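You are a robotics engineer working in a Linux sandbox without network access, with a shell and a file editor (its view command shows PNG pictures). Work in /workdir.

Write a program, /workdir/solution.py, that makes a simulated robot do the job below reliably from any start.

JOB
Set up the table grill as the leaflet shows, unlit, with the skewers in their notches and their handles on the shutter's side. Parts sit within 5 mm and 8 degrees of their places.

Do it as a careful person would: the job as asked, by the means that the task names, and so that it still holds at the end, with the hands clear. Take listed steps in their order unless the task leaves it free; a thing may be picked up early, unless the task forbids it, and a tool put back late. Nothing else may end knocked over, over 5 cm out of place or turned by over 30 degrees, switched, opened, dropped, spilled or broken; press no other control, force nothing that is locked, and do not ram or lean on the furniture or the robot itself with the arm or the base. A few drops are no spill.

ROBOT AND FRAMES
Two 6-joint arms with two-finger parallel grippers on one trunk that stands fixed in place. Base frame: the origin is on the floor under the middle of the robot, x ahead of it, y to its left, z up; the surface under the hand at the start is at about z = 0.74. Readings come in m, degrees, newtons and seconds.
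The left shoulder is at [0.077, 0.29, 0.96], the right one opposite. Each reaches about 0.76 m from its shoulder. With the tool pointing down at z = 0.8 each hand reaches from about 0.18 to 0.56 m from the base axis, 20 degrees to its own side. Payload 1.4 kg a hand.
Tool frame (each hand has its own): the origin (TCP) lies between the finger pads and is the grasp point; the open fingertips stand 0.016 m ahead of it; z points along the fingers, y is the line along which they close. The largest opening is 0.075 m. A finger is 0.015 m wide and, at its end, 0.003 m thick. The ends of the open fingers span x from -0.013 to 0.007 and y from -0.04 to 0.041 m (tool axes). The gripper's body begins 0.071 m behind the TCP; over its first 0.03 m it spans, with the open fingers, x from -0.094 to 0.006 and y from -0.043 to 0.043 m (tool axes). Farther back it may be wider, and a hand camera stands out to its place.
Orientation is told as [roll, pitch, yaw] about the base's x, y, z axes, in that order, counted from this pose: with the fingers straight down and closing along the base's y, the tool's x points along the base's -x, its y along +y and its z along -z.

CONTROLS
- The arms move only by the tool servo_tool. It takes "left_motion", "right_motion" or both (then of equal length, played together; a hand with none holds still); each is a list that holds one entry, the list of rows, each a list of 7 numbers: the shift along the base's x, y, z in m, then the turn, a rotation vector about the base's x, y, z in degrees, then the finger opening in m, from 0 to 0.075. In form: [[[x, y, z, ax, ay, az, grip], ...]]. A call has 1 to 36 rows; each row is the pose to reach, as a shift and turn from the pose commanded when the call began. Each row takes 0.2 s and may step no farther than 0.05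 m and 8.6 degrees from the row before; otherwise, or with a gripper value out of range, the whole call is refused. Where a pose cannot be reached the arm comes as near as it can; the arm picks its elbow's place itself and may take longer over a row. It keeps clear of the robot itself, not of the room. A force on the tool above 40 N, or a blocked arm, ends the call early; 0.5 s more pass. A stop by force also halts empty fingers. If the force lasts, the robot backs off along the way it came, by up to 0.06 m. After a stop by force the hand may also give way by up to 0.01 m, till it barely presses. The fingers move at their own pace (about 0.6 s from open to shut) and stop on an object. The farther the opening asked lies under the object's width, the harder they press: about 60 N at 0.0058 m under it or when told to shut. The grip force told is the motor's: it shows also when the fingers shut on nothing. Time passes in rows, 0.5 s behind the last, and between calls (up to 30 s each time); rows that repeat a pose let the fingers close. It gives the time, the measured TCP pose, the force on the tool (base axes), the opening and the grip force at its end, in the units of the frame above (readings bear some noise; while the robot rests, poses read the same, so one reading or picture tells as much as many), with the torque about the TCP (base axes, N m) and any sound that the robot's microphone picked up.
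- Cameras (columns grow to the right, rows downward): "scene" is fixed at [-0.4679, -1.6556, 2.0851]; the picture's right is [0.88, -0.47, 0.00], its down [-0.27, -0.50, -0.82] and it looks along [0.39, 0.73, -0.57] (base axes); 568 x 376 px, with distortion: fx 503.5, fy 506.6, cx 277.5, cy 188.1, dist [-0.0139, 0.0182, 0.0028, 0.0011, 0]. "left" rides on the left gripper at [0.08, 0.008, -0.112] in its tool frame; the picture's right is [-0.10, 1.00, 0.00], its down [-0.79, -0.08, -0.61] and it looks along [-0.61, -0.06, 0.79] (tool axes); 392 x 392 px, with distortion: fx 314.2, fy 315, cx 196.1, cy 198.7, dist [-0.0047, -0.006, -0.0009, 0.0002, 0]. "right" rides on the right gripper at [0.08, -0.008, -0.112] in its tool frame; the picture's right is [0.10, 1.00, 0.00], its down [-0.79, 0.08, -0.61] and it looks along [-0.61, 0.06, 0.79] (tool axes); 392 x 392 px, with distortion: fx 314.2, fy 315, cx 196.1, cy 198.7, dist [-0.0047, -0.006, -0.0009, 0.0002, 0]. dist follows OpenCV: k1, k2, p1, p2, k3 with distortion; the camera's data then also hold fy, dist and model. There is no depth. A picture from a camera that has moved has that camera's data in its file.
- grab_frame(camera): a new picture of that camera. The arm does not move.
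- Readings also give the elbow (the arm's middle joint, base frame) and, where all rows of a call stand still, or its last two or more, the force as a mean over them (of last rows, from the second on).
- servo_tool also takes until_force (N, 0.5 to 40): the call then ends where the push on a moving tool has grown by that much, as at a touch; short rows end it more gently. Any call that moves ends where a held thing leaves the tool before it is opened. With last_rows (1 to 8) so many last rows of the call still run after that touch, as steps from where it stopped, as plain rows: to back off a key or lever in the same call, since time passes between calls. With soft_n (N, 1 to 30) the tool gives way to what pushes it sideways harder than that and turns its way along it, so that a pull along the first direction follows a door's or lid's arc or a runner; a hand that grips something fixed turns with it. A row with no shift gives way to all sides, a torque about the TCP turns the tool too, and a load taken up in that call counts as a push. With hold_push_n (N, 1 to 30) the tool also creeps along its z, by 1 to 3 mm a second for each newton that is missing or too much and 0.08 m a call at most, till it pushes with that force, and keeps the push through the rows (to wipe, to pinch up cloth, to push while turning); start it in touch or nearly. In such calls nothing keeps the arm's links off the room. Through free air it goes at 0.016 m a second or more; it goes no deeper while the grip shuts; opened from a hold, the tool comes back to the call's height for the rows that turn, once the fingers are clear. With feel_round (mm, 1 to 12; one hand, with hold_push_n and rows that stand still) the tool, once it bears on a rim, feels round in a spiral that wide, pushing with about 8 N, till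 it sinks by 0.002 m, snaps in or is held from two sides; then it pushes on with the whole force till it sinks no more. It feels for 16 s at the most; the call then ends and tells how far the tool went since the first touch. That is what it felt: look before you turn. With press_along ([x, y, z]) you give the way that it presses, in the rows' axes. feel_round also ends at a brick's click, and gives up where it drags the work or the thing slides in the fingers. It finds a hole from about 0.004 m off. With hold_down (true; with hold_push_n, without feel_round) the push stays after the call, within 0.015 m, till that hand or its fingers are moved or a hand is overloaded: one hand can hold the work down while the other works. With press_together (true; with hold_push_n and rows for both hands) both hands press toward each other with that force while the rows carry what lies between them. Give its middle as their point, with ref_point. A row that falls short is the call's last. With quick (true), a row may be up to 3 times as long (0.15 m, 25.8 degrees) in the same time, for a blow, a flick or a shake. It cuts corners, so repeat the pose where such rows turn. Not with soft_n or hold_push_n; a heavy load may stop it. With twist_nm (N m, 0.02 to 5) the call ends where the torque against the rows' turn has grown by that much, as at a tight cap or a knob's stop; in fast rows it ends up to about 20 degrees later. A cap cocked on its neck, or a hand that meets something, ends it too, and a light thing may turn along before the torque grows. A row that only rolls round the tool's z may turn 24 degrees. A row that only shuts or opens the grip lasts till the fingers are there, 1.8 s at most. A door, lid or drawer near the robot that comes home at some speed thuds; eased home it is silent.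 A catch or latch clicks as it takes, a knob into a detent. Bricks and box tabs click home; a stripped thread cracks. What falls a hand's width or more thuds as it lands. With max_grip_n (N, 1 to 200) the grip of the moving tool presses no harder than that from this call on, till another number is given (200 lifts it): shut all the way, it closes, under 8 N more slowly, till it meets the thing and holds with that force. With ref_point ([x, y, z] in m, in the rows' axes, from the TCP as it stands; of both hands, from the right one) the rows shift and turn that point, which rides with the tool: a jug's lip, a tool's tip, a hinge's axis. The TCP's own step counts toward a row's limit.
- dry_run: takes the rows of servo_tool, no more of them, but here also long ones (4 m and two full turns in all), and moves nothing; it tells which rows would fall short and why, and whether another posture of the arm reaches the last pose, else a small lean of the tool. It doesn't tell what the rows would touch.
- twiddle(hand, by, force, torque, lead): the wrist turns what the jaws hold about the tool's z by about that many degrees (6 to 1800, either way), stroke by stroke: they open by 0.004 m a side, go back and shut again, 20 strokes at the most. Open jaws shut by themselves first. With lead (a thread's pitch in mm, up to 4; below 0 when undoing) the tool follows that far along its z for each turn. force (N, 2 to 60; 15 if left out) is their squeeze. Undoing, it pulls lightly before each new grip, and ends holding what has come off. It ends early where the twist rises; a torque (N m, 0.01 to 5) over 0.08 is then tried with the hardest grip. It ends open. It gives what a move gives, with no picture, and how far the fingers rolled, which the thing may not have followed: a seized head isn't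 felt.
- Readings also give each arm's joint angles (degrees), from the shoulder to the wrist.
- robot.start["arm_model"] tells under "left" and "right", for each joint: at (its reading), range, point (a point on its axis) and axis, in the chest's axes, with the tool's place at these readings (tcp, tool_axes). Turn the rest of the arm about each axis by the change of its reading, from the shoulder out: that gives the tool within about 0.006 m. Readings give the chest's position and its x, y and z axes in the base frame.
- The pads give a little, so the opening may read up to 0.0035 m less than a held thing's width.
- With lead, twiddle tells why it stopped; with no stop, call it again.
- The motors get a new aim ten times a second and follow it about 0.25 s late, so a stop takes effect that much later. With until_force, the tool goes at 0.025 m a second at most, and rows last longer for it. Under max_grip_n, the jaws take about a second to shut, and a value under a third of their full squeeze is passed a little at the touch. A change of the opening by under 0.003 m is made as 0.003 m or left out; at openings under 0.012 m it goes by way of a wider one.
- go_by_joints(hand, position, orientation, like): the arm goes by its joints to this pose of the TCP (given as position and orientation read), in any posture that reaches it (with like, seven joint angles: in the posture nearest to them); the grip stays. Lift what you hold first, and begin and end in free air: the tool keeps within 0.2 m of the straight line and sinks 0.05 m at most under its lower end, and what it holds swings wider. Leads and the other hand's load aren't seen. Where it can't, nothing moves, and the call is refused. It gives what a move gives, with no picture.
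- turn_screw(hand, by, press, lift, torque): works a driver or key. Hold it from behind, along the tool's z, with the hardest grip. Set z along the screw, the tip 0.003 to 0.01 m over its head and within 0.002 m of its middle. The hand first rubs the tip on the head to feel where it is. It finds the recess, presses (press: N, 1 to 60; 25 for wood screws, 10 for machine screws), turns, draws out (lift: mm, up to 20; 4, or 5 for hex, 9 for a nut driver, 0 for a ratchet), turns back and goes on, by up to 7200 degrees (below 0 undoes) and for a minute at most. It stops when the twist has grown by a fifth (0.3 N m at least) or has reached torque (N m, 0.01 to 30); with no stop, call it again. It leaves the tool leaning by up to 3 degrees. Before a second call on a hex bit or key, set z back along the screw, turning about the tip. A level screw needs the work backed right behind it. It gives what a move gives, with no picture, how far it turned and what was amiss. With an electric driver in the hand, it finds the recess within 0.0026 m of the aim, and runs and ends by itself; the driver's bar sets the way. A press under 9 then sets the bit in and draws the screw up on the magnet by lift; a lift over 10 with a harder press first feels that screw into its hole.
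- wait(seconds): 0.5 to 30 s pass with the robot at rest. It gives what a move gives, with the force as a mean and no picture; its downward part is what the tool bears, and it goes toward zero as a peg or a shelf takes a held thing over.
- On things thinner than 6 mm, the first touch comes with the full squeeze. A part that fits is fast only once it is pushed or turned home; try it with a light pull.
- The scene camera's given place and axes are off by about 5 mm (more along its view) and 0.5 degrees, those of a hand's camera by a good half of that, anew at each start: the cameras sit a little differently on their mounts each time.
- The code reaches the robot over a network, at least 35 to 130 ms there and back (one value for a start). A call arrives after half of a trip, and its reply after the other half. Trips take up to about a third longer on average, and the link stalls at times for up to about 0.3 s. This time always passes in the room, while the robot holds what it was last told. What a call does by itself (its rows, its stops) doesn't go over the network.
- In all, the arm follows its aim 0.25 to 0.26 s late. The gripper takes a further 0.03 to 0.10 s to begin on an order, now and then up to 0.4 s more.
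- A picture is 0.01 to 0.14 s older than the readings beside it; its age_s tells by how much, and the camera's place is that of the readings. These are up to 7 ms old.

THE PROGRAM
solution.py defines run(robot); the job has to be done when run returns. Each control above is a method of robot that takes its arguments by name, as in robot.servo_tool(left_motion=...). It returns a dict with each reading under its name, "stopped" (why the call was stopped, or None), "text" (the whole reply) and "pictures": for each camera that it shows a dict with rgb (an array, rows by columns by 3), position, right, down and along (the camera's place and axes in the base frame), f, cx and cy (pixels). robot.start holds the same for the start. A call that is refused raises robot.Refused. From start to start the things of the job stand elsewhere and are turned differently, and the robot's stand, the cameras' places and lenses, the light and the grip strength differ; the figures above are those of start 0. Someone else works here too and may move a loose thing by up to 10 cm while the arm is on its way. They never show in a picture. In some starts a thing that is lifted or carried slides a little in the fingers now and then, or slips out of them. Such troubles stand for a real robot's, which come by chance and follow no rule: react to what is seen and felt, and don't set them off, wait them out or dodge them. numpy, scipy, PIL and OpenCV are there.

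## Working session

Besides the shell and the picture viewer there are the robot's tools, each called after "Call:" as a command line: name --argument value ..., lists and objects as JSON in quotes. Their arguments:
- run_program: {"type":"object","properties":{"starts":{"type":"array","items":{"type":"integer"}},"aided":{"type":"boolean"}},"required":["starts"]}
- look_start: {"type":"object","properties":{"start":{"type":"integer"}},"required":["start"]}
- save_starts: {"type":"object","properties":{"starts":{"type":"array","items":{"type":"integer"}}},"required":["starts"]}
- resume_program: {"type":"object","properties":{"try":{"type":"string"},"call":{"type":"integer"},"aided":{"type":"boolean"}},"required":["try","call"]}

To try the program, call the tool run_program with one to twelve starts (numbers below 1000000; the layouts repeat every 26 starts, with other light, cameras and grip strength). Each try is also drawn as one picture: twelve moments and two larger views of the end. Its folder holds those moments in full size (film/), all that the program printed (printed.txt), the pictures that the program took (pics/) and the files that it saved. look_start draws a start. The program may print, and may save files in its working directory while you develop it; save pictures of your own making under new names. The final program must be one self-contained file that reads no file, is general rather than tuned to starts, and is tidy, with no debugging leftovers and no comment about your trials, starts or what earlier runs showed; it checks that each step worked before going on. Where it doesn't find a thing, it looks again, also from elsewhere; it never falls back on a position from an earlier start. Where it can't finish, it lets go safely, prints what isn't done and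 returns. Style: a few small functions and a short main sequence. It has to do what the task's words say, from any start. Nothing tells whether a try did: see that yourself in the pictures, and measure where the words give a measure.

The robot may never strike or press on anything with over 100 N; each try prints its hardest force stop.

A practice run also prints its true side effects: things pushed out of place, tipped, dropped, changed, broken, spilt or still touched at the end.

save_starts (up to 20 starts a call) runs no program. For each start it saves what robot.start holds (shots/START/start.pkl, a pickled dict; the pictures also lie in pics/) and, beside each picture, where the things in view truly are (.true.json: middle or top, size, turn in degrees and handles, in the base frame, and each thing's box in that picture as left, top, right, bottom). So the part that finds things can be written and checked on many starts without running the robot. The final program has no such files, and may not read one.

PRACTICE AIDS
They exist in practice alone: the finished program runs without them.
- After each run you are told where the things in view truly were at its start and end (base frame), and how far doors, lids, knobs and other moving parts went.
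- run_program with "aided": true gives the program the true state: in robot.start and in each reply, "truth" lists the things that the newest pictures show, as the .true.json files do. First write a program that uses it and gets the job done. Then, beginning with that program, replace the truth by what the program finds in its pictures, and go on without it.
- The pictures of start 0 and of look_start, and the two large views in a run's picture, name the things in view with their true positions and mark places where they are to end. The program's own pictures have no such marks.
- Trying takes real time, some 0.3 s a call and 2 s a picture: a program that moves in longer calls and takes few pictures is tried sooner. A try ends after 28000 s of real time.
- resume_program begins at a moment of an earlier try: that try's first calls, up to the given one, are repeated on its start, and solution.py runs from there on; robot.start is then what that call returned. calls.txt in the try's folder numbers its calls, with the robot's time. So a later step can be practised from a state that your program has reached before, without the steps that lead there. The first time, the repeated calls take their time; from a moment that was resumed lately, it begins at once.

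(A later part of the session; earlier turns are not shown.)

```bash
cd /workdir; cat src/e_find.py src/f_bench.py
```

```text
# ---------------------------------------------------------------- finding things

CELL = 3 * MM
WORK_PLACE = (-0.48, 0.42, -0.268, 0.32)  # x from, x to, y from, y to, seen from where the grill is first found
SKEWERS = ('chicken', 'leek')
# What each kind looks like from above: its height, and patches (colour, weight, x from, x to, y from, y to).


def patch(colour, length, width):
    """A rectangle of one colour with none of that colour round it."""
    x, y = length / 2, width / 2
    sides = (-x, x, y + 4, y + 12), (-x, x, -y - 12, -y - 4), (x + 4, x + 12, -y, y), (-x - 12, -x - 4, -y, y)
    return [(colour, 1, -x, x, -y, y)] + [(colour, weight, *side) for weight, side in zip((-.3, -.3, -.2, -.2), sides)]


HANDLE = [(AMBER, 0.2, -98, -72, -4, 4), (AMBER, -0.1, -98, -72, 9, 17), (AMBER, -0.1, -98, -72, -17, -9)]
PATTERNS = {
    'leaflet': (4, [(PALE, 1, -210, 210, 3, 15), (PALE, -0.8, -210, 210, -15, -3), (PALE, -0.2, 216, 250, 3, 15),
                    (PALE, -0.2, -250, -216, 3, 15)]),
    'pan': (6, patch(PALE, 196, 72) + [(DARK, 0.15, -15, 15, -8, 8)]),
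    'platter': (5, patch(PALE, 188, 258)),
    'grate': (4, patch(DARK, 108, 95)),
    'rail': (23, patch(PALE, 258, 8)),
    'charcoal': (12, patch(DARK, 82, 24)),
    'chicken': (13, patch(RED, 72, 26) + HANDLE),
    'leek': (13, patch(GREEN, 70, 28) + HANDLE),
    'holder': (14, patch(AMBER, 70, 32) + [(RED, 0.8, -35, 35, -16, 16)]),
    'shutter': (6, patch(RED, 56, 45)),  # lying flat
}


def from_above(shots, frame, extent, height, screens, images):
    """The shots' images blended on a level plane in the frame, and where any of them shows it."""
    x, y = np.meshgrid(np.arange(*extent[:2], CELL), np.arange(*extent[2:], CELL), indexing='ij')
    points = apply(frame, np.stack([x, y, np.full(x.shape, height)], -1))
    total, weights = 0, 0
    for shot in shots:
        eye = shot.eye
        local = apply(inv(eye), points)
        pixels, distance = project(shot.picture, local), norm(local, axis=-1)
        seen = lookup(shot.free, pixels) & (local[..., Z] > 0)
        for boxes, pose in screens:
            seen[seen] = ~hidden(apply(inv(pose), points[seen]), (inv(pose) @ eye)[:3, 3], boxes)
        weight = seen * ((eye[Z, 3] - points[..., Z]) / distance) ** 8 / distance ** 2
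        total, weights = total + weight * lookup(images(shot), pixels), weights + weight
    return np.float32(total / (weights + 1e-9)), weights > 0


def matches(maps, patches, frame, extent, angles, count):
    """The best places of a pattern in the maps, each as a score and a pose."""
    reach = int(np.hypot(*np.abs([p[2:] for p in patches]).reshape(-1, 2, 2).max((0, 2))) * MM / CELL) + 1
    u, v = np.mgrid[-reach:reach + 1, -reach:reach + 1] * CELL / MM
    scores = np.zeros((len(angles),) + maps.shape[1:], np.float32)
    for score, angle in zip(scores, angles):
        x, y, kernels = u * np.cos(angle) + v * np.sin(angle), v * np.cos(angle) - u * np.sin(angle), {}
        for colour, weight, x0, x1, y0, y1 in patches:
            inside = (np.minimum(np.minimum(x - x0, x1 - x), np.minimum(y - y0, y1 - y)) * MM / CELL + 0.5).clip(0, 1)
            kernels[colour] = kernels.get(colour, 0) + weight * inside / inside.sum()
        for colour, kernel in kernels.items():
            score += cv2.filter2D(maps[colour], -1, np.float32(kernel), borderType=cv2.BORDER_CONSTANT)
    best, which = scores.max(0), scores.argmax(0)
    peaks = np.argwhere(best == maximum_filter(best, 7))
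    return [(best[i, j], frame @ shift(extent[0] + i * CELL, extent[2] + j * CELL) @ turn(Z, angles[which[i, j]]))
            for i, j in peaks[np.argsort(-best[tuple(peaks.T)])[:count]]]


def grill_guesses(shot):
    """Places where bright strips look like the grill's rim."""
    frame, extent = shift(z=TABLE), (0.1, 0.8, -0.45, 0.75)
    light, seen = from_above([shot], frame, extent, 0.1, [], lambda shot: np.log(shot.tones.sum(-1) + 3))
    fine, coarse = (cv2.GaussianBlur(light, (0, 0), s) / (cv2.GaussianBlur(np.float32(seen), (0, 0), s) + 1e-6) for s in (1.3, 5))
    ridges = ((fine - coarse) / 0.06).clip(-1, 1) * seen
    rim = [(0, 0.35, -130, 130, 50, 66), (0, 0.35, -130, 130, -66, -50), (0, 0.15, 114, 130, -38, 38),
           (0, 0.15, -130, -114, -38, 38)]
    return matches(ridges[None], rim, frame, extent, np.arange(-180, 0, 4) * DEG, 4)


def detect(shots, site, wanted, screens, extent=WORK_PLACE):
    """The likeliest poses of the wanted things (a list of kinds) on the table, each with its kind and score."""
    found = []
    for kind in filter(wanted.count, PATTERNS):
        height, patches = PATTERNS[kind]
        maps, seen = from_above(shots, site, extent, height * MM, screens, lambda shot: shot.colours)
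        angles = np.zeros(1) if kind == 'leaflet' else np.arange(0, 360 if kind in SKEWERS else 180, 3) * DEG
        if kind == 'leaflet':
            maps[..., :int((0.14 - WORK_PLACE[2]) / CELL)] = 0  # it stands behind the grill
        for score, pose in matches(maps, patches, site, extent, angles, 30):
            points = apply(pose, SHAPES[kind].skin * (0.8, 0.5, 1))
            taken = [(k, p) for k, p, _ in found if k != 'platter' or kind not in SKEWERS]
            if score > 0.3 and [k for k, *_ in found].count(kind) < wanted.count(kind) and not any(
                    covers(*other, points) > 0.15 for other in taken):
                found.append((kind, pose, score))
    return found


def covers(kind, pose, points):
    """The share of the points that lie over a thing; a leaflet's picture reaches far behind it."""
    bounds = SHAPES[kind].bounds[:2] + (((-0.05, 0.05), (0, 0.4)) if kind == 'leaflet' else 0)
    local = apply(inv(pose), points)[:, :2]
    return np.mean(((local > bounds[:, 0]) & (local < bounds[:, 1])).all(1))


# ---------------------------------------------------------------- the robot at its work place

PARKED = np.array([0, -25, 95, 84, 0, 0]) * DEG
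KIT = ['leaflet', 'platter', 'holder', 'pan'] + 2 * ['grate', 'rail', 'leek'] + 3 * ['chicken'] + 4 * ['charcoal']
LYING = six((5, 5, 0.3), (0.3, 0.3, 5))  # the doubt about a thing on the table whose place is known roughly
# How closely each kind comes to rest at its place.
RESTING = {
    'shutter': six((0.9, 0.8, 0.3), (1.5, 0.3, 0.8)),
    'pan': six((1.5, 1.5, 0.3), (0.3, 0.3, 0.7)),
    'grate': six((1.5, 1, 0.3), (0.3, 0.3, 1)),
    'charcoal': six((3, 3, 0.4), (4, 0.7, 3)),
    'rail': six((2, 0.5, 0.3), (2, 0.2, 0.3)),
    'chicken': six((2, 1, 0.5), (5, 0.4, 0.7)),
}
RESTING['leek'] = RESTING['chicken']


class Bench:
    """Both arms and all the things that they have found."""

    def __init__(self, robot):
        self.arms = [Arm(robot, side) for side in ('left', 'right')]
        self.grill, self.site, self.things, self.failed_grips, self.dropped = None, None, [], [], set()
        for arm in self.arms:
            arm.find_fingertips(arm.lens)

    def obstacles(self, arm, without=None):
        fixed = [(SHAPES['trunk'], np.eye(4)), (SHAPES['shoulders'], np.eye(4))]
        fixed += [(SHAPES['hand'], other.pose_for(BELIEF.values, PARKED)) for other in self.arms if other is not arm]
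        if not self.grill:
            return fixed + [(SHAPES['unknown'], np.eye(4))]
        site = self.grill.pose if self.site is None else self.site
        fixed += [(SHAPES['grill'], self.grill.pose), (SHAPES['beyond'], site)] + [(SHAPES['unsurveyed'], site)] * (not self.things)
        return fixed + [(thing.shape, thing.pose) for thing in self.things if thing not in (without, arm.held)]

    def screens(self):
        """What hides the table from the cameras."""
        return [(SHAPES['trunk'].boxes, shift(0.012)), (self.grill.shape.bounds[None], self.grill.pose)]

    def nearest_arm(self, thing):
        return min(self.arms, key=lambda arm: norm(thing.middle - arm.foot.base[:3, 3]))

    def go(self, arm, joints):
        """Takes an arm to these joint angles, once the other one is out of the way."""
        for other in self.arms:
            if other is not arm and norm(other.joints - PARKED) > 0.1:
                other.play(route(other, PARKED, self.obstacles(other)))
        arm.play(route(arm, joints, self.obstacles(arm)), 0.7 if arm.held else 1.0)

    def best_look(self, arm, tools, worth):
        """A shot from that one of the tool's poses which is worth most; None if none is worth anything."""
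        joints = arm.joints_for(tools[arm.slack(tools) > 3 * DEG][:350])
        joints = joints[arm_room(arm, joints, self.obstacles(arm)) > 0.022]
        if len(joints):
            ranks = worth(arm.pose_for(BELIEF.values, joints)) * np.exp(-0.06 * norm(joints - arm.joints, axis=1))
            if ranks.max() > 0:
                self.go(arm, joints[ranks.argmax()])
                return arm.look()

    def look_at(self, arm, thing, distances=(0.15, 0.33), near=None, unlike=()):
        """A telling shot of a thing: from close to the tool's pose near, if given, and from other sides than unlike."""
        if near is None:
            tools = viewpoints(thing.middle + RNG.normal(size=(50, 3)) * (0.02, 0.02, 0), *distances)
        else:
            moves = RNG.uniform((-1, -1, 0, -1, -1, -1), 1, (350, 6)) * six((90, 90, 100), 20) * RNG.uniform(size=(350, 1))
            tools = shift(*near[:3, 3]) @ twist(moves) @ shift(*-near[:3, 3]) @ near
        screens = [(SHAPES['trunk'].boxes, np.eye(4))] + [(other.shape.cores, other.pose) for other in [self.grill]
                                                          if other is not thing]

        def worth(tools):
            away = 0 if near is None else norm(untwist(inv(near) @ tools) / six(200, 60), axis=1)
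            eyes = (tools @ inv(arm.pose) @ arm.camera.pose)[:, :3, 3]
            apart = np.prod([np.minimum(norm(eyes - shot.eye[:3, 3], axis=1), 0.13) for shot in unlike], 0)
            return precision(arm, tools, thing, screens) * np.exp(-away) * apart
        shot = self.best_look(arm, tools, worth)
        if not shot:
            raise Trouble('no way to look at the %s' % thing.kind)
        return shot

    def sight(self, shot, thing, pose=None):
        return shot.sight(thing, [self.grill] + self.things, pose)

    def locate(self, shot, thing, least=0.5, leeways=()):
        return shot.locate(thing, [self.grill] + self.things, least, leeways) >= least

    def check_grill(self, shot):
        """Refines the grill's place and the arm's calibration; tells whether the shot agrees with them."""
        count = len(self.sight(shot, self.grill).points)
        return count < 60 or self.locate(shot, self.grill, 0.6, [LYING] * (count > 200)) or count < 200

    def find_grill(self):
        """Makes sure of the grill's place; searches for it if it is not there."""
        arm = max(self.arms, key=lambda arm: norm(arm.joints - PARKED))
        if self.grill and any(self.locate(self.look_at(arm, self.grill, (0.25, 0.45)), self.grill, 0.68, [LYING]) for _ in range(2)):
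            return
        known, self.grill = self.grill, None
        grill = known or Thing('grill', np.eye(4), LYING)
        for attempt in range(12):
            arm = self.arms[attempt % 3 == 1]
            spot = np.array([(0.5, 0.1, 0.82), (0.5, -0.05, 0.82), (0.42, 0.35, 0.82)][attempt % 3])
            area = spot + RNG.normal(size=(60, 3)) * (0.06, 0.1, 0)
            shot = self.best_look(arm, viewpoints(spot + RNG.normal(size=(50, 3)) * 0.03, 0.27, 0.42), lambda tools: np.sqrt(
                in_sight(arm, tools, area, [])).mean(1) * (abs(tools[:, Y, 3]) < 0.34))
            if shot and self.recognise_grill(shot, grill):
                self.site = grill.pose if self.site is None else self.site
                return
        self.grill = known
        raise Trouble('the grill was not found')

    def recognise_grill(self, shot, grill):
        """Whether the shot shows the grill and closer looks bear it out."""
        spread = np.diag(six((20, 20, 12), (3, 3, 5)) ** 2)
        guesses = [(*fit([shot.sight(grill, pose=pose)], spread), pose) for _, pose in grill_guesses(shot)]
        move, _, share, pose = max(guesses, key=lambda guess: guess[2])
        pose, before = pose @ twist(move), (grill.base, BELIEF.values.copy(), BELIEF.spread.copy())
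        grill.put(shift(*pose[:2, 3], TABLE) @ turn(Z, np.arctan2(pose[Y, X], pose[X, X])), six((50, 50, 0.1), (0.1, 0.1, 20)))
        if share >= 0.7 and len(shot.sight(grill).points) > 600 and shot.locate(grill, least=0.7, start=pose) >= 0.7:
            self.grill = grill
            if all(self.locate(self.look_at(shot.arm, grill, (0.22, 0.4)), grill, 0.68) for _ in range(2)):
                return True
        self.grill, (grill.base, BELIEF.values, BELIEF.spread) = None, before
        return False

    def calibrate(self, arm):
        """The last of two shots of the grill that agree; while they do not, the arm's errors are learnt afresh."""
        for _ in range(4):
            before = BELIEF.values.copy(), BELIEF.spread.copy()
            if all(self.locate(shot := self.look_at(arm, self.grill, (0.22, 0.45)), self.grill, 0.68) for _ in range(2)):
                return shot
            BELIEF.values, BELIEF.spread = before
            BELIEF.fade(arm.offsets, OFFSETS)
        raise Trouble('the %s camera does not see the grill where it is' % arm.side)

    def survey(self, wanted):
        """Looks over the whole work place until the wanted kinds of things are found there."""
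        x, y = combinations(np.arange(-0.46, 0.41, 0.025), np.arange(-0.26, 0.29, 0.025))
        spots, shots = apply(self.site, np.c_[x, y, np.full(len(x), 0.01)])[(y < 0.21) | (x < -0.25)], []
        spots = spots[box_distance(apply(inv(self.grill.pose), spots), self.grill.shape.bounds[None])[:, 0] > 0.015]
        for enough in (0.55, 0.75, 0.9):
            seen = np.zeros(len(spots))
            for arm in sorted(self.arms, key=lambda arm: -norm(arm.joints - PARKED)):
                self.sweep(arm, spots, seen, enough, shots)
            found = detect(shots, self.site, wanted, self.screens())
            if len(found) == len(wanted):
                break
        return found, shots

    def sweep(self, arm, spots, seen, enough, shots):
        """Takes shots until the arm's side of the spots has been seen well enough."""
        mine = norm(spots - arm.foot.base[:3, 3], axis=1) < norm(spots - arm.foot.base[:3, 3] * (1, -1, 1), axis=1) + 0.04

        def gain(tools):
            return (in_sight(arm, tools, spots[mine], self.screens()).clip(0, enough) - seen[mine]).clip(0).sum(1) - 1.5
        if not any(shot.arm is arm for shot in shots) and mine.sum() > 20:
            shots.append(self.calibrate(arm))
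        for _ in range(10):
            open_spots = spots[mine & (seen < enough)]
            shot = len(open_spots) and self.best_look(arm, viewpoints(open_spots, 0.24, 0.44), gain)
            if not shot:
                return
            self.check_grill(shot)
            np.maximum(seen, in_sight(arm, arm.pose[None], spots, self.screens())[0], out=seen)
            shots.append(shot)

    def find_things(self):
        """Finds all that lies on the table, afresh. The shutter stands in its holder, unless it was dropped and lies flat."""
        kept = [thing for thing in self.things if thing.carrier is self.grill or thing.kind == 'leaflet']
        wanted = Counter(KIT + ['shutter'] * ('shutter' in self.dropped)) - Counter(thing.kind for thing in kept)
        found, shots = self.survey(list(wanted.elements()))
        self.things = list(kept)
        for kind, pose, _ in found:
            if kind in (*SKEWERS, 'shutter') and any(covers(*other[:2], pose[None, :3, 3]) for other in found if other[0] == 'platter'):
                pose = shift(z=4 * MM) @ pose
            if kind == 'shutter':  # the edge that faces the robot is taken for its top
                pose = pose @ turn(Z, np.pi * (pose[X, Y] < 0)) @ shift(0, 22.5 * MM, 3 * MM) @ turn(X, 90 * DEG)
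            self.things.append(Thing(kind, pose @ turn(X, -30 * DEG * (kind == 'leaflet')), LYING))
        for thing in self.things[len(kept):]:
            if thing.kind != 'leaflet':
                self.locate(max(shots, key=lambda shot: len(shot.sight(thing, [self.grill]).points) / norm(
                    shot.eye[:3, 3] - thing.middle) ** 0.5), thing, 0.55)
        if not any(thing.kind == 'shutter' for thing in self.things):
            self.things += [Thing('shutter', shift(z=4 * MM), RESTING['shutter'], thing) for thing in self.things
                            if thing.kind == 'holder']
```

```bash
cd /workdir; cat src/g_grip.py
```

```text
# ---------------------------------------------------------------- choosing a grip

PAD = np.array([0.5, 0, 11]) * MM  # the spot on the fingers that is set on the part
# For each kind its grips: places along the part, height, roll and turn of the jaws, width between them, and a cost.
# The dearest are those for a part that has fallen over or is far away, and for a rail that serves as a rake.
GRIPS = {
    'shutter': [((0,), 41, 0, 0, 6, 0), ((0,), 36, 0, 90, 56, 4)],
    'pan': [((0,), 15, 0, 0, 5.4, 0), ((0,), 15, 0, 90, 36, 0.5)],
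    'grate': [((0,), 16, 0, 0, 7.2, 0), ((0,), 16, 0, 90, 31, 0.5)],
    'charcoal': [((0,), 11, 0, 0, 25, 0), ((-24, 24), 11, 0, 0, 24, 0.6), ((-34, 34), 11, 0, 0, 22, 4)],
    'rail': [((0,), 16, 0, 0, 9, 0.3), ((-22, 22), 18, 0, 0, 9, 0), ((-66, 66), 12, 0, 0, 9, 6), ((-110, 110), 12, 0, 0, 9, 9)],
    'chicken': [((0,), 11.5, 0, 0, 28, 0), ((-23, 25), 11.5, 0, 0, 28, 0.7), ((0,), 10.5, -90, 0, 22, 3),
                ((-92, -78), 10.5, 0, 0, 9, 6)],
}
GRIPS['leek'] = GRIPS['chicken']
ROUND = ('charcoal', *SKEWERS)  # leaning jaws right other parts as they shut; these stay as they lie
NEVER = 50  # the cost of what is not to be tried
BACK = 0.06  # how far before the grip the hand stops to look


Grips = namedtuple('Grips', 'spots holds widths costs awkward')


@lru_cache(maxsize=None)
def grips(kind):
    """Each grip's spot on the part, the tool's pose at that spot, the part's width there, and the grip's costs:
    at any rate, and for setting the part into the grill."""
    rows = [(x, z, roll, yaw + flip, lean, tilt, width, cost + (tilt / 40) ** 2 * (1 + (tilt < 0)) + (lean / 18) ** 2,
             (kind in SKEWERS) * (30 * (width < 25) + (max(abs(tilt) - 25, 0) / 10) ** 2 + (lean / 15) ** 2))
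            for xs, z, roll, yaw, width, cost in GRIPS[kind] for x in xs for flip in (0, 180)
            for lean in (range(-40, 41, 10) if kind in ROUND else [0]) for tilt in range(-40, 56, 5)]
    x, z, roll, yaw, lean, tilt, *rest = (np.array(rows) * (MM, MM, DEG, DEG, DEG, DEG, MM, 1, 1)).T
    return Grips(shift(x, 0, z) @ turn(X, roll) @ turn(Z, yaw), turn(X, lean) @ turn(Y, -tilt) @ DOWN @ shift(*-PAD), *rest)


@lru_cache(maxsize=None)
def releases(kind, in_grill):
    """Poses in which a part may be let go, seen from its place, and their costs."""
    if kind == 'shutter':
        lean, depth = np.array([(6, 14), (9, 12), (12, 9), (15, 7), (18, 5)]).T
        poses = shift(0, 4.7 * MM, (28.4 - depth) * MM) @ turn(X, lean * DEG) @ shift(y=-3 * MM)
        return poses, (lean / 12) ** 2
    if kind == 'rail' and in_grill:
        lean, depth = combinations(np.arange(-12, 25, 4), (7, 10))
        depth = np.minimum(depth, 70 / (abs(lean) + 1)) * MM
        poses = shift(z=13.4 * MM - depth / 2) @ turn(X, lean * DEG) @ shift(z=-depth / 2)
        return poses, (lean / 8) ** 2 + 0.7 * (depth < 8 * MM)
    most, ease = (32, 16) if kind in SKEWERS else (12, 9 if kind == 'charcoal' else 5)
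    lean, drop = combinations(np.linspace(-most, most, 7 + 4 * (kind in SKEWERS)), np.array((1, 4, 8, 13, 20)) - 2 * (kind == 'charcoal'))
    shape = SHAPES[kind]
    poses = shift(y=-shape.middle[Z] * lean * DEG * (kind == 'charcoal')) @ shape.rolled(lean * DEG)  # it rolls back as it settles
    sunk = 0 if kind in SKEWERS and in_grill else -shape.lowest(poses)
    return shift(z=drop * MM + sunk) @ poses, (lean / ease) ** 2 + (drop / 6) ** 2


class Stop:
    """The ways to have the hand at one end of a carry; in the table of their costs, rows are grips and columns variants.

    For rows and columns, ways gives the tool's poses, where it comes from, its openings and further costs.
    Reach and clearance are checked only for the ways that come into question.
    """

    def __init__(self, arm, part, pose, costs, ways, obstacles, wanted):
        self.arm, self.part, self.pose, self.ways, self.obstacles, self.wanted = arm, part, pose, ways, obstacles, wanted
        self.costs, self.checked, self.least = np.float32(costs), np.zeros(costs.shape, bool), costs.min(1)

    def best(self, grip):
        """The tool's pose, where it comes from and its opening, in the grip's cheapest variant."""
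        return [values[0] for values in self.ways([grip], [self.costs[grip].argmin()])[:3]]

    def check(self, totals):
        """Whether the best way has been checked, given each grip's cost for the whole carry; if not, more ways are."""
        if self.checked[totals.argmin(), self.costs[totals.argmin()].argmin()]:
            return True
        ranks = np.where(self.checked, np.inf, self.costs + np.float32(totals - self.least)[:, None]).ravel()
        count = min(48 + self.checked.sum() // 3, 1500, np.sum(~self.checked))
        batch = np.unravel_index(np.argpartition(ranks, count - 1)[:count], self.costs.shape)
        tools, approaches, openings, costs = self.ways(*batch)
        slack, room = self.arm.slack(tools) / DEG, np.full(count, self.wanted)
        for share in np.linspace(0, 1, 8) ** 2:
            good = np.flatnonzero((slack > 0) & (room > self.wanted - 5 * MM))
            poses = shift(*share * approaches[good].T) @ tools[good]
            room[good] = np.minimum(room[good], hand_room(poses, openings[good], self.obstacles) - (self.arm.slack(poses) < 0))
        lack = (self.wanted - room) / (5 * MM)
        self.costs[batch] += np.where((slack > 0) & (lack < 1), costs + (1 - slack / 8).clip(0) ** 2 + 4 * lack ** 2, NEVER)
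        self.checked[batch], self.least = True, self.costs.min(1)
        return False


def pick_stop(bench, arm, part, pose):
    """Ways to take a part that lies at the pose, with jaws that may come askew or leaning."""
    spots, holds, widths, costs, _ = grips(part.kind)
    leans, skews = ([0], range(-50, 51, 10)) if part.kind in ROUND else (range(-24, 25, 8), range(-20, 21, 10))
    cramped = part.kind == 'charcoal' and part.carrier is not None  # in the grill, a narrow or shallow grip may be the only one
    lean, skew, spare, short = combinations(leans, *[(skews, (8, 16), [0]), ((-10, 0, 10), (5, 8), (0, 4, 7))][cramped])
    slants, failed = turn(Z, skew * DEG) @ turn(X, lean * DEG), inv(np.reshape(bench.failed_grips, (-1, 1, 4, 4)))
    floor = part.shape.lowest(pose) + min(4 * MM, abs(pose[Z, :3]) @ part.shape.size / 5)  # how low the tips may go

    def ways(rows, columns):
        tools = pose @ spots[rows] @ slants[columns] @ holds[rows] @ shift(z=-short[columns] * MM)
        openings = (widths[rows] / np.cos(skew * DEG)[columns] + (spare + 0.4 * abs(skew))[columns] * MM).clip(0, OPEN)
        downward = np.stack(np.broadcast_arrays(5.5 * MM, openings / 2 + 2.5 * MM, TIP), -1) * abs(tools[:, Z, :3])
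        rise = (floor - tools[:, Z, 3] + downward.sum(-1)).clip(0, np.minimum(widths[rows] / 5, 5 * MM + widths[rows] / 50))
        tools = shift(z=rise) @ tools
        alike = sum(np.exp(-norm(untwist(back @ tools) / six(25, 20), axis=-1) ** 2) for back in failed)
        return tools, -BACK * tools[:, :3, Z], openings, (rise / (4 * MM)) ** 2 + 2 * alike
    costs = costs[:, None] + (lean / 12) ** 2 + (skew / 12) ** 2 + 0.3 * (spare < 16) + (spare < 8) + (short / 4) ** 2
    return Stop(arm, part, pose, costs, ways, bench.obstacles(arm, part) + [(Shape(part.shape.cores / MM), pose)], (5.5 - cramped) * MM)


def load_stop(bench, arm, part, place, poses, approaches, spares, costs):
    """Ways to bring a part to one of the poses: as it is held, or else in each of its grips."""
    if part is arm.held:
        holds, widths, extra = (inv(part.pose) @ arm.pose)[None], np.array([arm.width + 1.5 * MM]), np.zeros(1)
    else:
        spots, holds, widths, _, extra = grips(part.kind)
        holds, extra = spots @ holds, extra * (place[Z, 3] > TABLE + 0.01)

    def ways(rows, columns):
        return poses[columns] @ holds[rows], approaches[columns], widths[rows] + spares[columns], 0
    return Stop(arm, part, place, extra[:, None] + costs, ways, bench.obstacles(arm, part), 4 * MM)


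def place_stop(bench, arm, part, place):
    """Ways to let a part go at a place."""
    poses, costs = releases(part.kind, place[Z, 3] > TABLE + 0.01)
    if part.kind not in SKEWERS:
        poses, costs = np.vstack([poses, poses @ turn(Z, np.pi)]), np.r_[costs, costs]
    poses, spares = place @ np.vstack([poses, poses]), np.repeat((4, 10), len(poses)) * MM
    slant = {'shutter': 1, 'charcoal': 0.5}.get(part.kind, 0)
    rises = (slant * poses[:, :3, Z] + (0, 0, 1 - slant)) * np.maximum(TABLE + 0.115 - poses[:, Z, 3], 0.03)[:, None]
    return load_stop(bench, arm, part, place, poses, rises, spares, np.r_[costs + (2 if part.kind in SKEWERS else 0.4), costs])


def cheapest(plans, limit=NEVER):
    """The cheapest plan's cost, its first carry and the grip for that. A plan is a list of carries, a carry of stops."""
    while True:
        totals = [[sum(stop.least for stop in carry) for carry in plan] for plan in plans]
        costs = [sum(map(np.min, total)) + 4 * (len(total) - 1) for total in totals]
        best = np.argmin(costs)
        if costs[best] >= NEVER == limit:
            raise Trouble('no way to handle the %s' % plans[0][0][0].part.kind)
        if costs[best] >= limit:
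            return np.inf, None, None
        if all([stop.check(total) for carry, total in zip(plans[best], totals[best]) for stop in carry]):
            return costs[best], plans[best][0], totals[best][0].argmin()
```

```bash
cd /workdir; cat src/h_hand.py
```

```text
# ---------------------------------------------------------------- taking and placing

# The leaflet's steps: each part's kind and its place, seen from the grill.
STEPS = ([('shutter', shift(0, -70.2 * MM, 16.6 * MM)), ('pan', shift(0, 0, 20.5 * MM))]
         + [('grate', shift(x * MM, 0, 46 * MM)) for x in (-57.5, 57.5)]
         + [('charcoal', shift(x * MM, y * MM, 51.3 * MM)) for y in (23.5, -23.5) for x in (-56, 56)]
         + [('rail', shift(0, y * MM, 86.6 * MM)) for y in (43, -43)]
         + [(kind, shift(x * MM, 0.7 * MM, 95.6 * MM) @ turn(Z, 90 * DEG)) for kind, x in zip(3 * SKEWERS, range(-88, 89, 44))])
# How a part is fed into its guides, one corner first: the height of their mouth and how deep the corner dips; then,
# along x and y, the part's slant, how far it first keeps off the low side, and how far it is then pressed towards it.
GUIDES = {
    'shutter': (45, 4, (8, 0), (3, 0), (3.5, 0)),
    'pan': (46, 6, (3, 8), (4, 4), (6, 6)),
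    'grate': (100, 6, (0, 7), (0, 4), (0, 5)),
    'rail': (100, 3.5, (0, 14), (0, 3.5), (0, 6.5)),
}
ASTRAY = six(4, 4), six(10, 10)  # how far a part may lie from where it was put
SQUEEZE = {'chicken': 10, 'leek': 10, 'charcoal': 30}  # newtons; the other parts bear the full grip


def free_spots(bench, part, count):
    """Places in easy reach where a part may be set down for a new grip: on the table or, the pan, across the grill."""
    x, y, yaw = RNG.uniform((*WORK_PLACE[::2], -np.pi), (*WORK_PLACE[1::2], np.pi), (4000, 3)).T
    spots = bench.site @ shift(x, y) @ turn(Z, yaw)
    reach = np.min([norm(spots[:, :2, 3] - arm.foot.base[:2, 3], axis=1) for arm in bench.arms], 0)
    spots = spots[(reach < 0.54) & (spots[:, X, 3] > 0.26)]
    room = elbow_room(part.shape, spots, bench.obstacles(bench.arms[0], part))
    room *= apply(inv(bench.site) @ spots, part.shape.foot)[..., Y].min(1) > WORK_PLACE[2] + 0.03
    order = np.argsort(-room.clip(0, 0.022), kind='stable')
    rim = bench.grill.pose @ shift(np.array((-0.06, 0, 0.06)), 0, 0.1) @ turn(Z, 90 * DEG)
    return np.vstack([rim[:3 * (part.kind == 'pan')], spots[order[room[order] > 0.01]]])[:count]


def plan_carry(bench, parts, place):
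    """The first carry of the best way to get one of the parts to the place, and the grip for it."""
    ends = {arm: place_stop(bench, arm, parts[0], place) for arm in bench.arms}
    picks = [pick_stop(bench, arm, part, part.pose) for part in parts for arm in bench.arms]
    plans = [[(pick, ends[pick.arm])] for pick in picks]
    if cheapest(plans, 7)[0] > 7 and parts[0].kind != 'shutter':
        _, (easiest,), _ = cheapest([[(pick,)] for pick in picks])
        for spot in free_spots(bench, easiest.part, 12):
            firsts = [(pick, place_stop(bench, pick.arm, pick.part, spot)) for pick in picks if pick.part is easiest.part]
            seconds = [(pick_stop(bench, arm, easiest.part, spot), ends[arm]) for arm in bench.arms]
            plans += itertools.product(firsts, seconds)
    return cheapest(plans)[1:]


def lifted(tool, pose):
    """The tool's pose once it has lifted a part at this pose clear of the table or of the grill."""
    return shift(z=0.04 if pose[Z, 3] < TABLE + 0.01 else max(TABLE + 0.115 - pose[Z, 3], 0.04)) @ tool


def find_again(bench, shot, part, doubt):
    """Finds a part near where it was, unless the shot cannot show it. The shutter is told best by its holder."""
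    was, thing = part.middle, part.carrier or part
    if len(bench.sight(shot, part).points) < 20:
        found = bench.check_grill(shot)
    elif thing is bench.grill:
        found = bench.check_grill(shot) and bench.locate(shot, part)
    else:
        BELIEF.widen(thing.slots, doubt)
        found = bench.locate(shot, thing, 0.6, [3 * LYING]) and (thing is part or bench.locate(shot, part))
    if not found or norm(part.middle - was) > 0.02:
        raise Trouble('the %s is not where it was' % part.kind)


def reach_for(bench, pick, grip):
    """Brings the open hand before a part and looks closely; tells whether there is still room for the grip."""
    arm, part, doubt = pick.arm, pick.part, LYING / 2
    tool, _, opening = pick.best(grip)
    way = inv(pick.pose) @ tool @ shift(z=-np.array([0, 0.01, 0.025, BACK]))
    planned = hand_room(part.pose @ way, opening, bench.obstacles(arm)).min()
    if in_sight(arm, part.pose @ way[-1:], part.middle[None], [(bench.grill.shape.cores, bench.grill.pose)]) < 1.1:
        find_again(bench, bench.look_at(arm, part), part, doubt)
        doubt = LYING / 8
    arm.set_grip(opening)
    bench.go(arm, arm.joints_for(part.pose @ way[-1]))
    shot = arm.look()
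    find_again(bench, shot, part, doubt)
    for other in bench.things:
        if other is not part and other.carrier is None and other.kind != 'leaflet' and hand_room(
                tool[None], opening, [(other.shape, other.pose)])[0] < 0.015 and len(bench.sight(shot, other).points) > 50:
            bench.locate(shot, other, 0.7, [LYING])
    room = hand_room(part.pose @ way, opening, bench.obstacles(arm)).min()
    return room > min(planned - 0.5 * MM, 3.5 * MM) and arm.slack(part.pose @ way).min() > -DEG


def take(bench, pick, grip):
    """Grips the part before the hand and lifts it, unless its width shows that it has rolled on its side."""
    arm, part, grasp = pick.arm, pick.part, inv(pick.pose) @ pick.best(grip)[0]
    spot, hold, width, *_ = (table[grip] for table in grips(part.kind))
    bench.failed_grips.append(part.pose @ grasp)
    for back in (0.025, 0.008):
        if arm.move(part.pose @ grasp @ shift(z=-back)) > 8 * MM:
            raise Trouble('something is in the way to the %s' % part.kind)
        if back > 0.01:
            find_again(bench, arm.look(), part, LYING / 8)
    if arm.move(part.pose @ grasp) > 5 * MM:
        raise Trouble('the fingers did not get round the %s' % part.kind)
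    pose, up = turn(Y, untwist(inv(arm.pose) @ part.pose @ grasp)[3 + Y]) @ inv(hold), lifted(arm.pose, part.pose)
    pose[:3, 3] = (inv(arm.pose) @ part.pose @ spot)[:3, 3] * (1, 0, 1)
    opening = arm.grip
    arm.set_grip(0, max_grip_n=SQUEEZE.get(part.kind, 200))
    if part.kind in SKEWERS and not part.carrier and 16 * MM < arm.width < 22 * MM < 0.85 * width:
        arm.set_grip(opening)
        arm.move(arm.pose @ shift(z=-BACK))
        part.put(shift(z=3.5 * MM) @ part.pose @ part.shape.rolled(90 * DEG), LYING)
        return False
    if not 0.9 * width - 4 * MM < arm.width < width + 6 * MM:
        raise Trouble('the %s was not gripped well' % part.kind)
    arm.held, part.origin = part, part.pose
    part.put(pose @ inv(spot), six(0.3, 0.5) if part.kind in GUIDES else six(0.6, 1.5), arm)
    BELIEF.widen(part.slots, sliding(part, 1.5, 1.2))
    arm.move(up)
    bench.failed_grips.pop()
    return True


def pick_up(bench, plan):
    """Takes a part as planned, and plans again if a close look calls for it; returns the carry's stops and its grip."""
    for _ in range(4):
        (pick, end), grip = plan()
        if reach_for(bench, pick, grip) and take(bench, pick, grip):
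            return pick, end, grip
    raise Trouble('no room to grip the %s' % pick.part.kind)


def sliding(part, millimetres, degrees):
    """The doubt about a held part that may slide and swivel between the pads; a round one may also roll and slew.

    Its distance from the camera gets little of it: the camera can hardly tell that.
    """
    across, depth = part.base[Y, :3] ** 2, (SIGHT_LINE @ part.base[:3, :3]) ** 2
    return six((1.1 - across - depth) * millimetres, np.maximum(across, 0.5 * (part.kind in ROUND)) * degrees)


def look_with_load(bench, shot):
    """Finds how the held part lies between the pads, and where the grill is."""
    part = shot.arm.held
    bench.locate(shot, part, 0.5, [sliding(part, 3.5, 4), sliding(part, 7, 12)])
    if not bench.check_grill(shot):
        raise Trouble('the grill is not where it was')


def entry(part, release, sides, share):
    """The poses that feed a part into its guides, low towards the sides and with a share of its full slant."""
    mouth, dip, slant, off, press = (np.array(measure) * MM for measure in GUIDES[part.kind])
    up = np.r_[np.where(slant, share * sides * np.tan(slant / MM * DEG), release[:2, Z]), 1]
    slanted = release @ twist(np.r_[0, 0, 0, np.cross((0, 0, 1), up @ release[:3, :3])])
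    slanted = shift(-0.1 * release[X, 3], 0, mouth - dip - apply(slanted, part.shape.foot)[:, Z].min()) @ slanted
    level = shift(-0.1 * release[X, 3], 0, max(mouth - dip - 2 * MM - apply(release, part.shape.foot)[:, Z].max(), 0)) @ release
    off, press = np.multiply((-off, press), min(share, 1) * sides)
    return np.array([shift(*off, dip + 5 * MM) @ slanted, shift(*off) @ slanted, shift(*press) @ slanted, shift(*press) @ level])


def way_in(bench, arm, release):
    """The poses of the held part, seen from the grill, from just over its place to within its guides, if it has any."""
    part = arm.held
    if part.kind not in GUIDES or norm(release[:2, 3]) > 0.08 or release[Z, 3] > (GUIDES[part.kind][0] + 20) * MM:
        return [shift(z=5 * MM) @ release]

    def cost(choice):
        tools = bench.grill.pose @ entry(part, release, *choice) @ inv(part.pose) @ arm.pose
        room, slack = hand_room(tools, arm.width, bench.obstacles(arm)).min(), arm.slack(tools).min()
        return max(4 - room / MM, 0) ** 2 + 2 * max(2 - slack / DEG, 0) ** 2 + 12 * abs(choice[1] - 1) + RNG.uniform()
    choices = itertools.product(np.array([(1, 1), (1, -1), (-1, 1), (-1, -1)]), (1, 0.6, 0.2, 1.4, 1.8))
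    choice = min(choices, key=cost)
    log('  entry', choice)
    return entry(part, release, *choice)


def lower(bench, arm, release, rise):
    """Takes the held part down to a pose seen from the grill; tells whether it got there."""
    def aim(pose):
        return bench.grill.pose @ pose @ inv(arm.held.pose) @ arm.pose

    def miss(pose):
        return apply(inv(bench.grill.pose) @ arm.held.pose, arm.held.shape.foot) - apply(pose, arm.held.shape.foot)
    (first, *inside), way = way_in(bench, arm, release), rise @ bench.grill.pose[:3, :3] / rise[Z]
    bench.go(arm, arm.joints_for(aim(shift(*way * max(release[Z, 3] + rise[Z] - first[Z, 3], 0.025)) @ first)))
    arm.move(aim(shift(*way * 0.018) @ first))
    look_with_load(bench, arm.look())
    for height in (7 * MM, 0):
        if arm.move(aim(shift(*way * height) @ first)) > 8 * MM:
            return False
    if inside:
        arm.move(*map(aim, inside), pace=0.08, touch=True)
        log('  inside', miss(inside[-1]).mean(0) * 1000, 'top %.1f' % (miss(inside[-1])[:, Z].max() * 1000))
        if miss(inside[-1])[:, Z].mean() > 6 * MM:
            return False
    for pose in shift(z=np.arange(0, (inside or [first])[-1][Z, 3] - release[Z, 3] + 1e-6, 0.018)[::-1]) @ release:
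        arm.move(aim(pose), pace=0.25, touch=True)
        if miss(pose)[:, Z].mean() > 6 * MM:
            return False
    BELIEF.widen(arm.held.slots, sliding(arm.held, 0.3, 2 * (arm.held.kind in SKEWERS)))
    look_with_load(bench, arm.look())
    log('  bottom', arm.held.kind, miss(release).mean(0) * 1000, 'top %.1f' % (miss(release)[:, Z].max() * 1000))
    for _ in range(3):
        off = miss(release).mean(0) * (1, arm.held.kind not in GUIDES, 0)
        if arm.held.kind in ('rail', *ROUND) and 1.2 * MM < norm(off) < 6 * MM > miss(release)[:, Z].max():
            arm.aim = None
            arm.move(shift(*bench.grill.pose[:3, :3] @ -off) @ arm.pose)
            log('  nudged', miss(release).mean(0) * 1000)
    return miss(release)[:, Z].max() < 6 * MM and norm(miss(release).mean(0)[:2]) < (5 if inside else 2.5) * MM


def put(bench, arm, places, limit=NEVER):
    """Brings the held part to the handiest of the places and lets it go."""
    part, places = arm.held, inv(bench.grill.pose) @ places

    def plan():
        cost, (stop,), _ = cheapest([[(place_stop(bench, arm, part, place),)] for place in bench.grill.pose @ places])
        if cost > limit:
            raise Trouble('the %s lies awkwardly in the hand' % part.kind)
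        return inv(bench.grill.pose) @ stop.pose, *stop.best(0)
    for _ in range(4):
        place, tool, rise, opening = plan()
        on_table = place[Z, 3] < 5 * MM
        look_with_load(bench, arm.look() if on_table else bench.look_at(arm, bench.grill, near=shift(*rise) @ tool))
        place, tool, rise, opening = plan()
        release = inv(bench.grill.pose) @ tool @ inv(arm.pose) @ part.pose
        log('  release', s6(inv(place) @ release), 'opening %.0f' % (opening * 1000))
        if lower(bench, arm, release, rise):
            return let_go(bench, arm, place @ turn(Z, np.pi * (release[X, :2] @ place[X, :2] < 0)), opening, rise)
        arm.move(shift(*rise * min((TABLE + 0.125 - part.pose[Z, 3]) / rise[Z], 1)) @ arm.pose)
    raise Trouble('the %s does not go into its place' % part.kind)


def let_go(bench, arm, place, opening, rise):
    part, arm.held = arm.held, None
    part.inspected = False
    if place[Z, 3] > 5 * MM:
        part.put(place, RESTING[part.kind], bench.grill)
    else:
        part.put(bench.grill.pose @ place, LYING)
    arm.set_grip(opening)
    arm.move(shift(*rise) @ arm.pose)
    arm.set_grip(OPEN if hand_room(arm.pose[None], OPEN, bench.obstacles(arm))[0] > 5 * MM else opening)
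    if seated(part):
        inspect(bench, arm, part)


def inspect(bench, arm, part):
    """Finds where a part has come to rest in the grill, from more sides if that does not seem to be its place."""
    place, shots, sights = part.base, [], []
    rolls = part.shape.rolled(np.array((-45, 45, 90)) * DEG) if part.kind in SKEWERS else ()
    for _ in range(4):
        shots.append(bench.look_at(arm, part, unlike=shots))
        if bench.check_grill(shots[-1]):
            sights.append(bench.sight(shots[-1], part, bench.grill.pose @ place))
            move, left, share, _ = fit_with_leeway(sights, np.diag(RESTING[part.kind] ** 2), ASTRAY, rolls)
            log('  inspect', part.kind, '%.2f' % share, s6(twist(move)))
            part.put(place @ twist(move), np.sqrt(np.diag(left)) + six(0.5, 0.3), bench.grill)
            if len(sights) > (part.kind in ROUND) and seated(part) and share > 0.85 - 0.1 * len(sights) or (
                    len(sights) >= 3 and share > 0.55):
                part.inspected = True
                return
    bench.things.remove(part)
    raise Trouble('the %s is not where it was put' % part.kind)


def unslotted(shot, level):
    """How free each pixel is of edges that run across the grill, as those of the grates' slots do."""
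    way = unit(np.diff(project(shot.picture, apply(inv(shot.eye) @ level, np.outer((0, 0.01), (1, 0, 0)))), axis=0)[0])
    slope = sum(share * cv2.Sobel(shot.tones.mean(-1), cv2.CV_32F, *order, ksize=5) for share, order in zip(way, ((1, 0), (0, 1))))
    return np.float32(1 - cv2.dilate(abs(slope), np.ones((5, 5))) / 36).clip(-1, 1)[None]


def search_grill(bench, kind, place):
    """Looks in the grill, at the height of its place, for a part that is missing from the table."""
    arm, level, shots = bench.nearest_arm(bench.grill), bench.grill.pose @ shift(z=place[Z, 3]), []
    screens = [(thing.shape.cores, thing.pose) for thing in [bench.grill, *bench.things] if bench.grill in (thing, thing.carrier)]
    for x in (-0.07, 0, 0.07):
        spots = apply(level, RNG.uniform((x - 0.04, -0.04, 0.012), (x + 0.04, 0.04, 0.012), (60, 3)))
        shot = bench.best_look(arm, viewpoints(spots, 0.16, 0.3), lambda tools: in_sight(arm, tools, spots, screens).mean(1))
        if not (shot and bench.check_grill(shot)):
            raise Trouble('no clear view into the grill')
        shots.append(shot)
    if kind == 'charcoal':  # it is as dark as the grates, but hides their slots
        extent = (-0.111, 0.112, -0.039, 0.04)
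        maps = from_above(shots, level, extent, 12 * MM, screens, lambda shot: unslotted(shot, level))[0]
        maps *= abs(np.arange(*extent[2:], CELL)) > 0.01
        found = [pose for score, pose in matches(maps, patch(0, 82, 22)[:1], level, extent, np.arange(0, 180, 5) * DEG, 1) if score > 0.27]
    else:
        found = [pose for _, pose, _ in detect(shots, level, [kind], screens, (-0.13, 0.13, -0.07, 0.07))]
    log('SEARCH', kind, *map(s6, inv(bench.grill.pose) @ np.reshape(found, (-1, 4, 4))))
    for pose in found:
        bench.things.append(Thing(kind, inv(bench.grill.pose) @ pose, LYING, bench.grill))
        inspect(bench, arm, bench.things[-1])


def seated(part, places=STEPS):
    """Whether a part sits at one of the places that are meant for its kind."""
    if getattr(part.carrier, 'kind', None) != 'grill':
        return False
    poses = inv([place for kind, place in places if kind == part.kind]) @ inv(part.carrier.pose) @ part.pose
    along = poses[:, X, X] if part.kind in SKEWERS else abs(poses[:, X, X])
    askew, tilt = (4, 5) if part.kind in GUIDES else (6, 30 if part.kind == 'charcoal' else 20)
    off = norm(apply(poses, part.shape.middle[None])[:, 0] - part.shape.middle, axis=1)
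    return np.any((off < min(3.4 + 0.4 * part.corrections, 5) * MM) & (along > np.cos(askew * DEG)) & (poses[:, Z, Z] > np.cos(tilt * DEG)))
```

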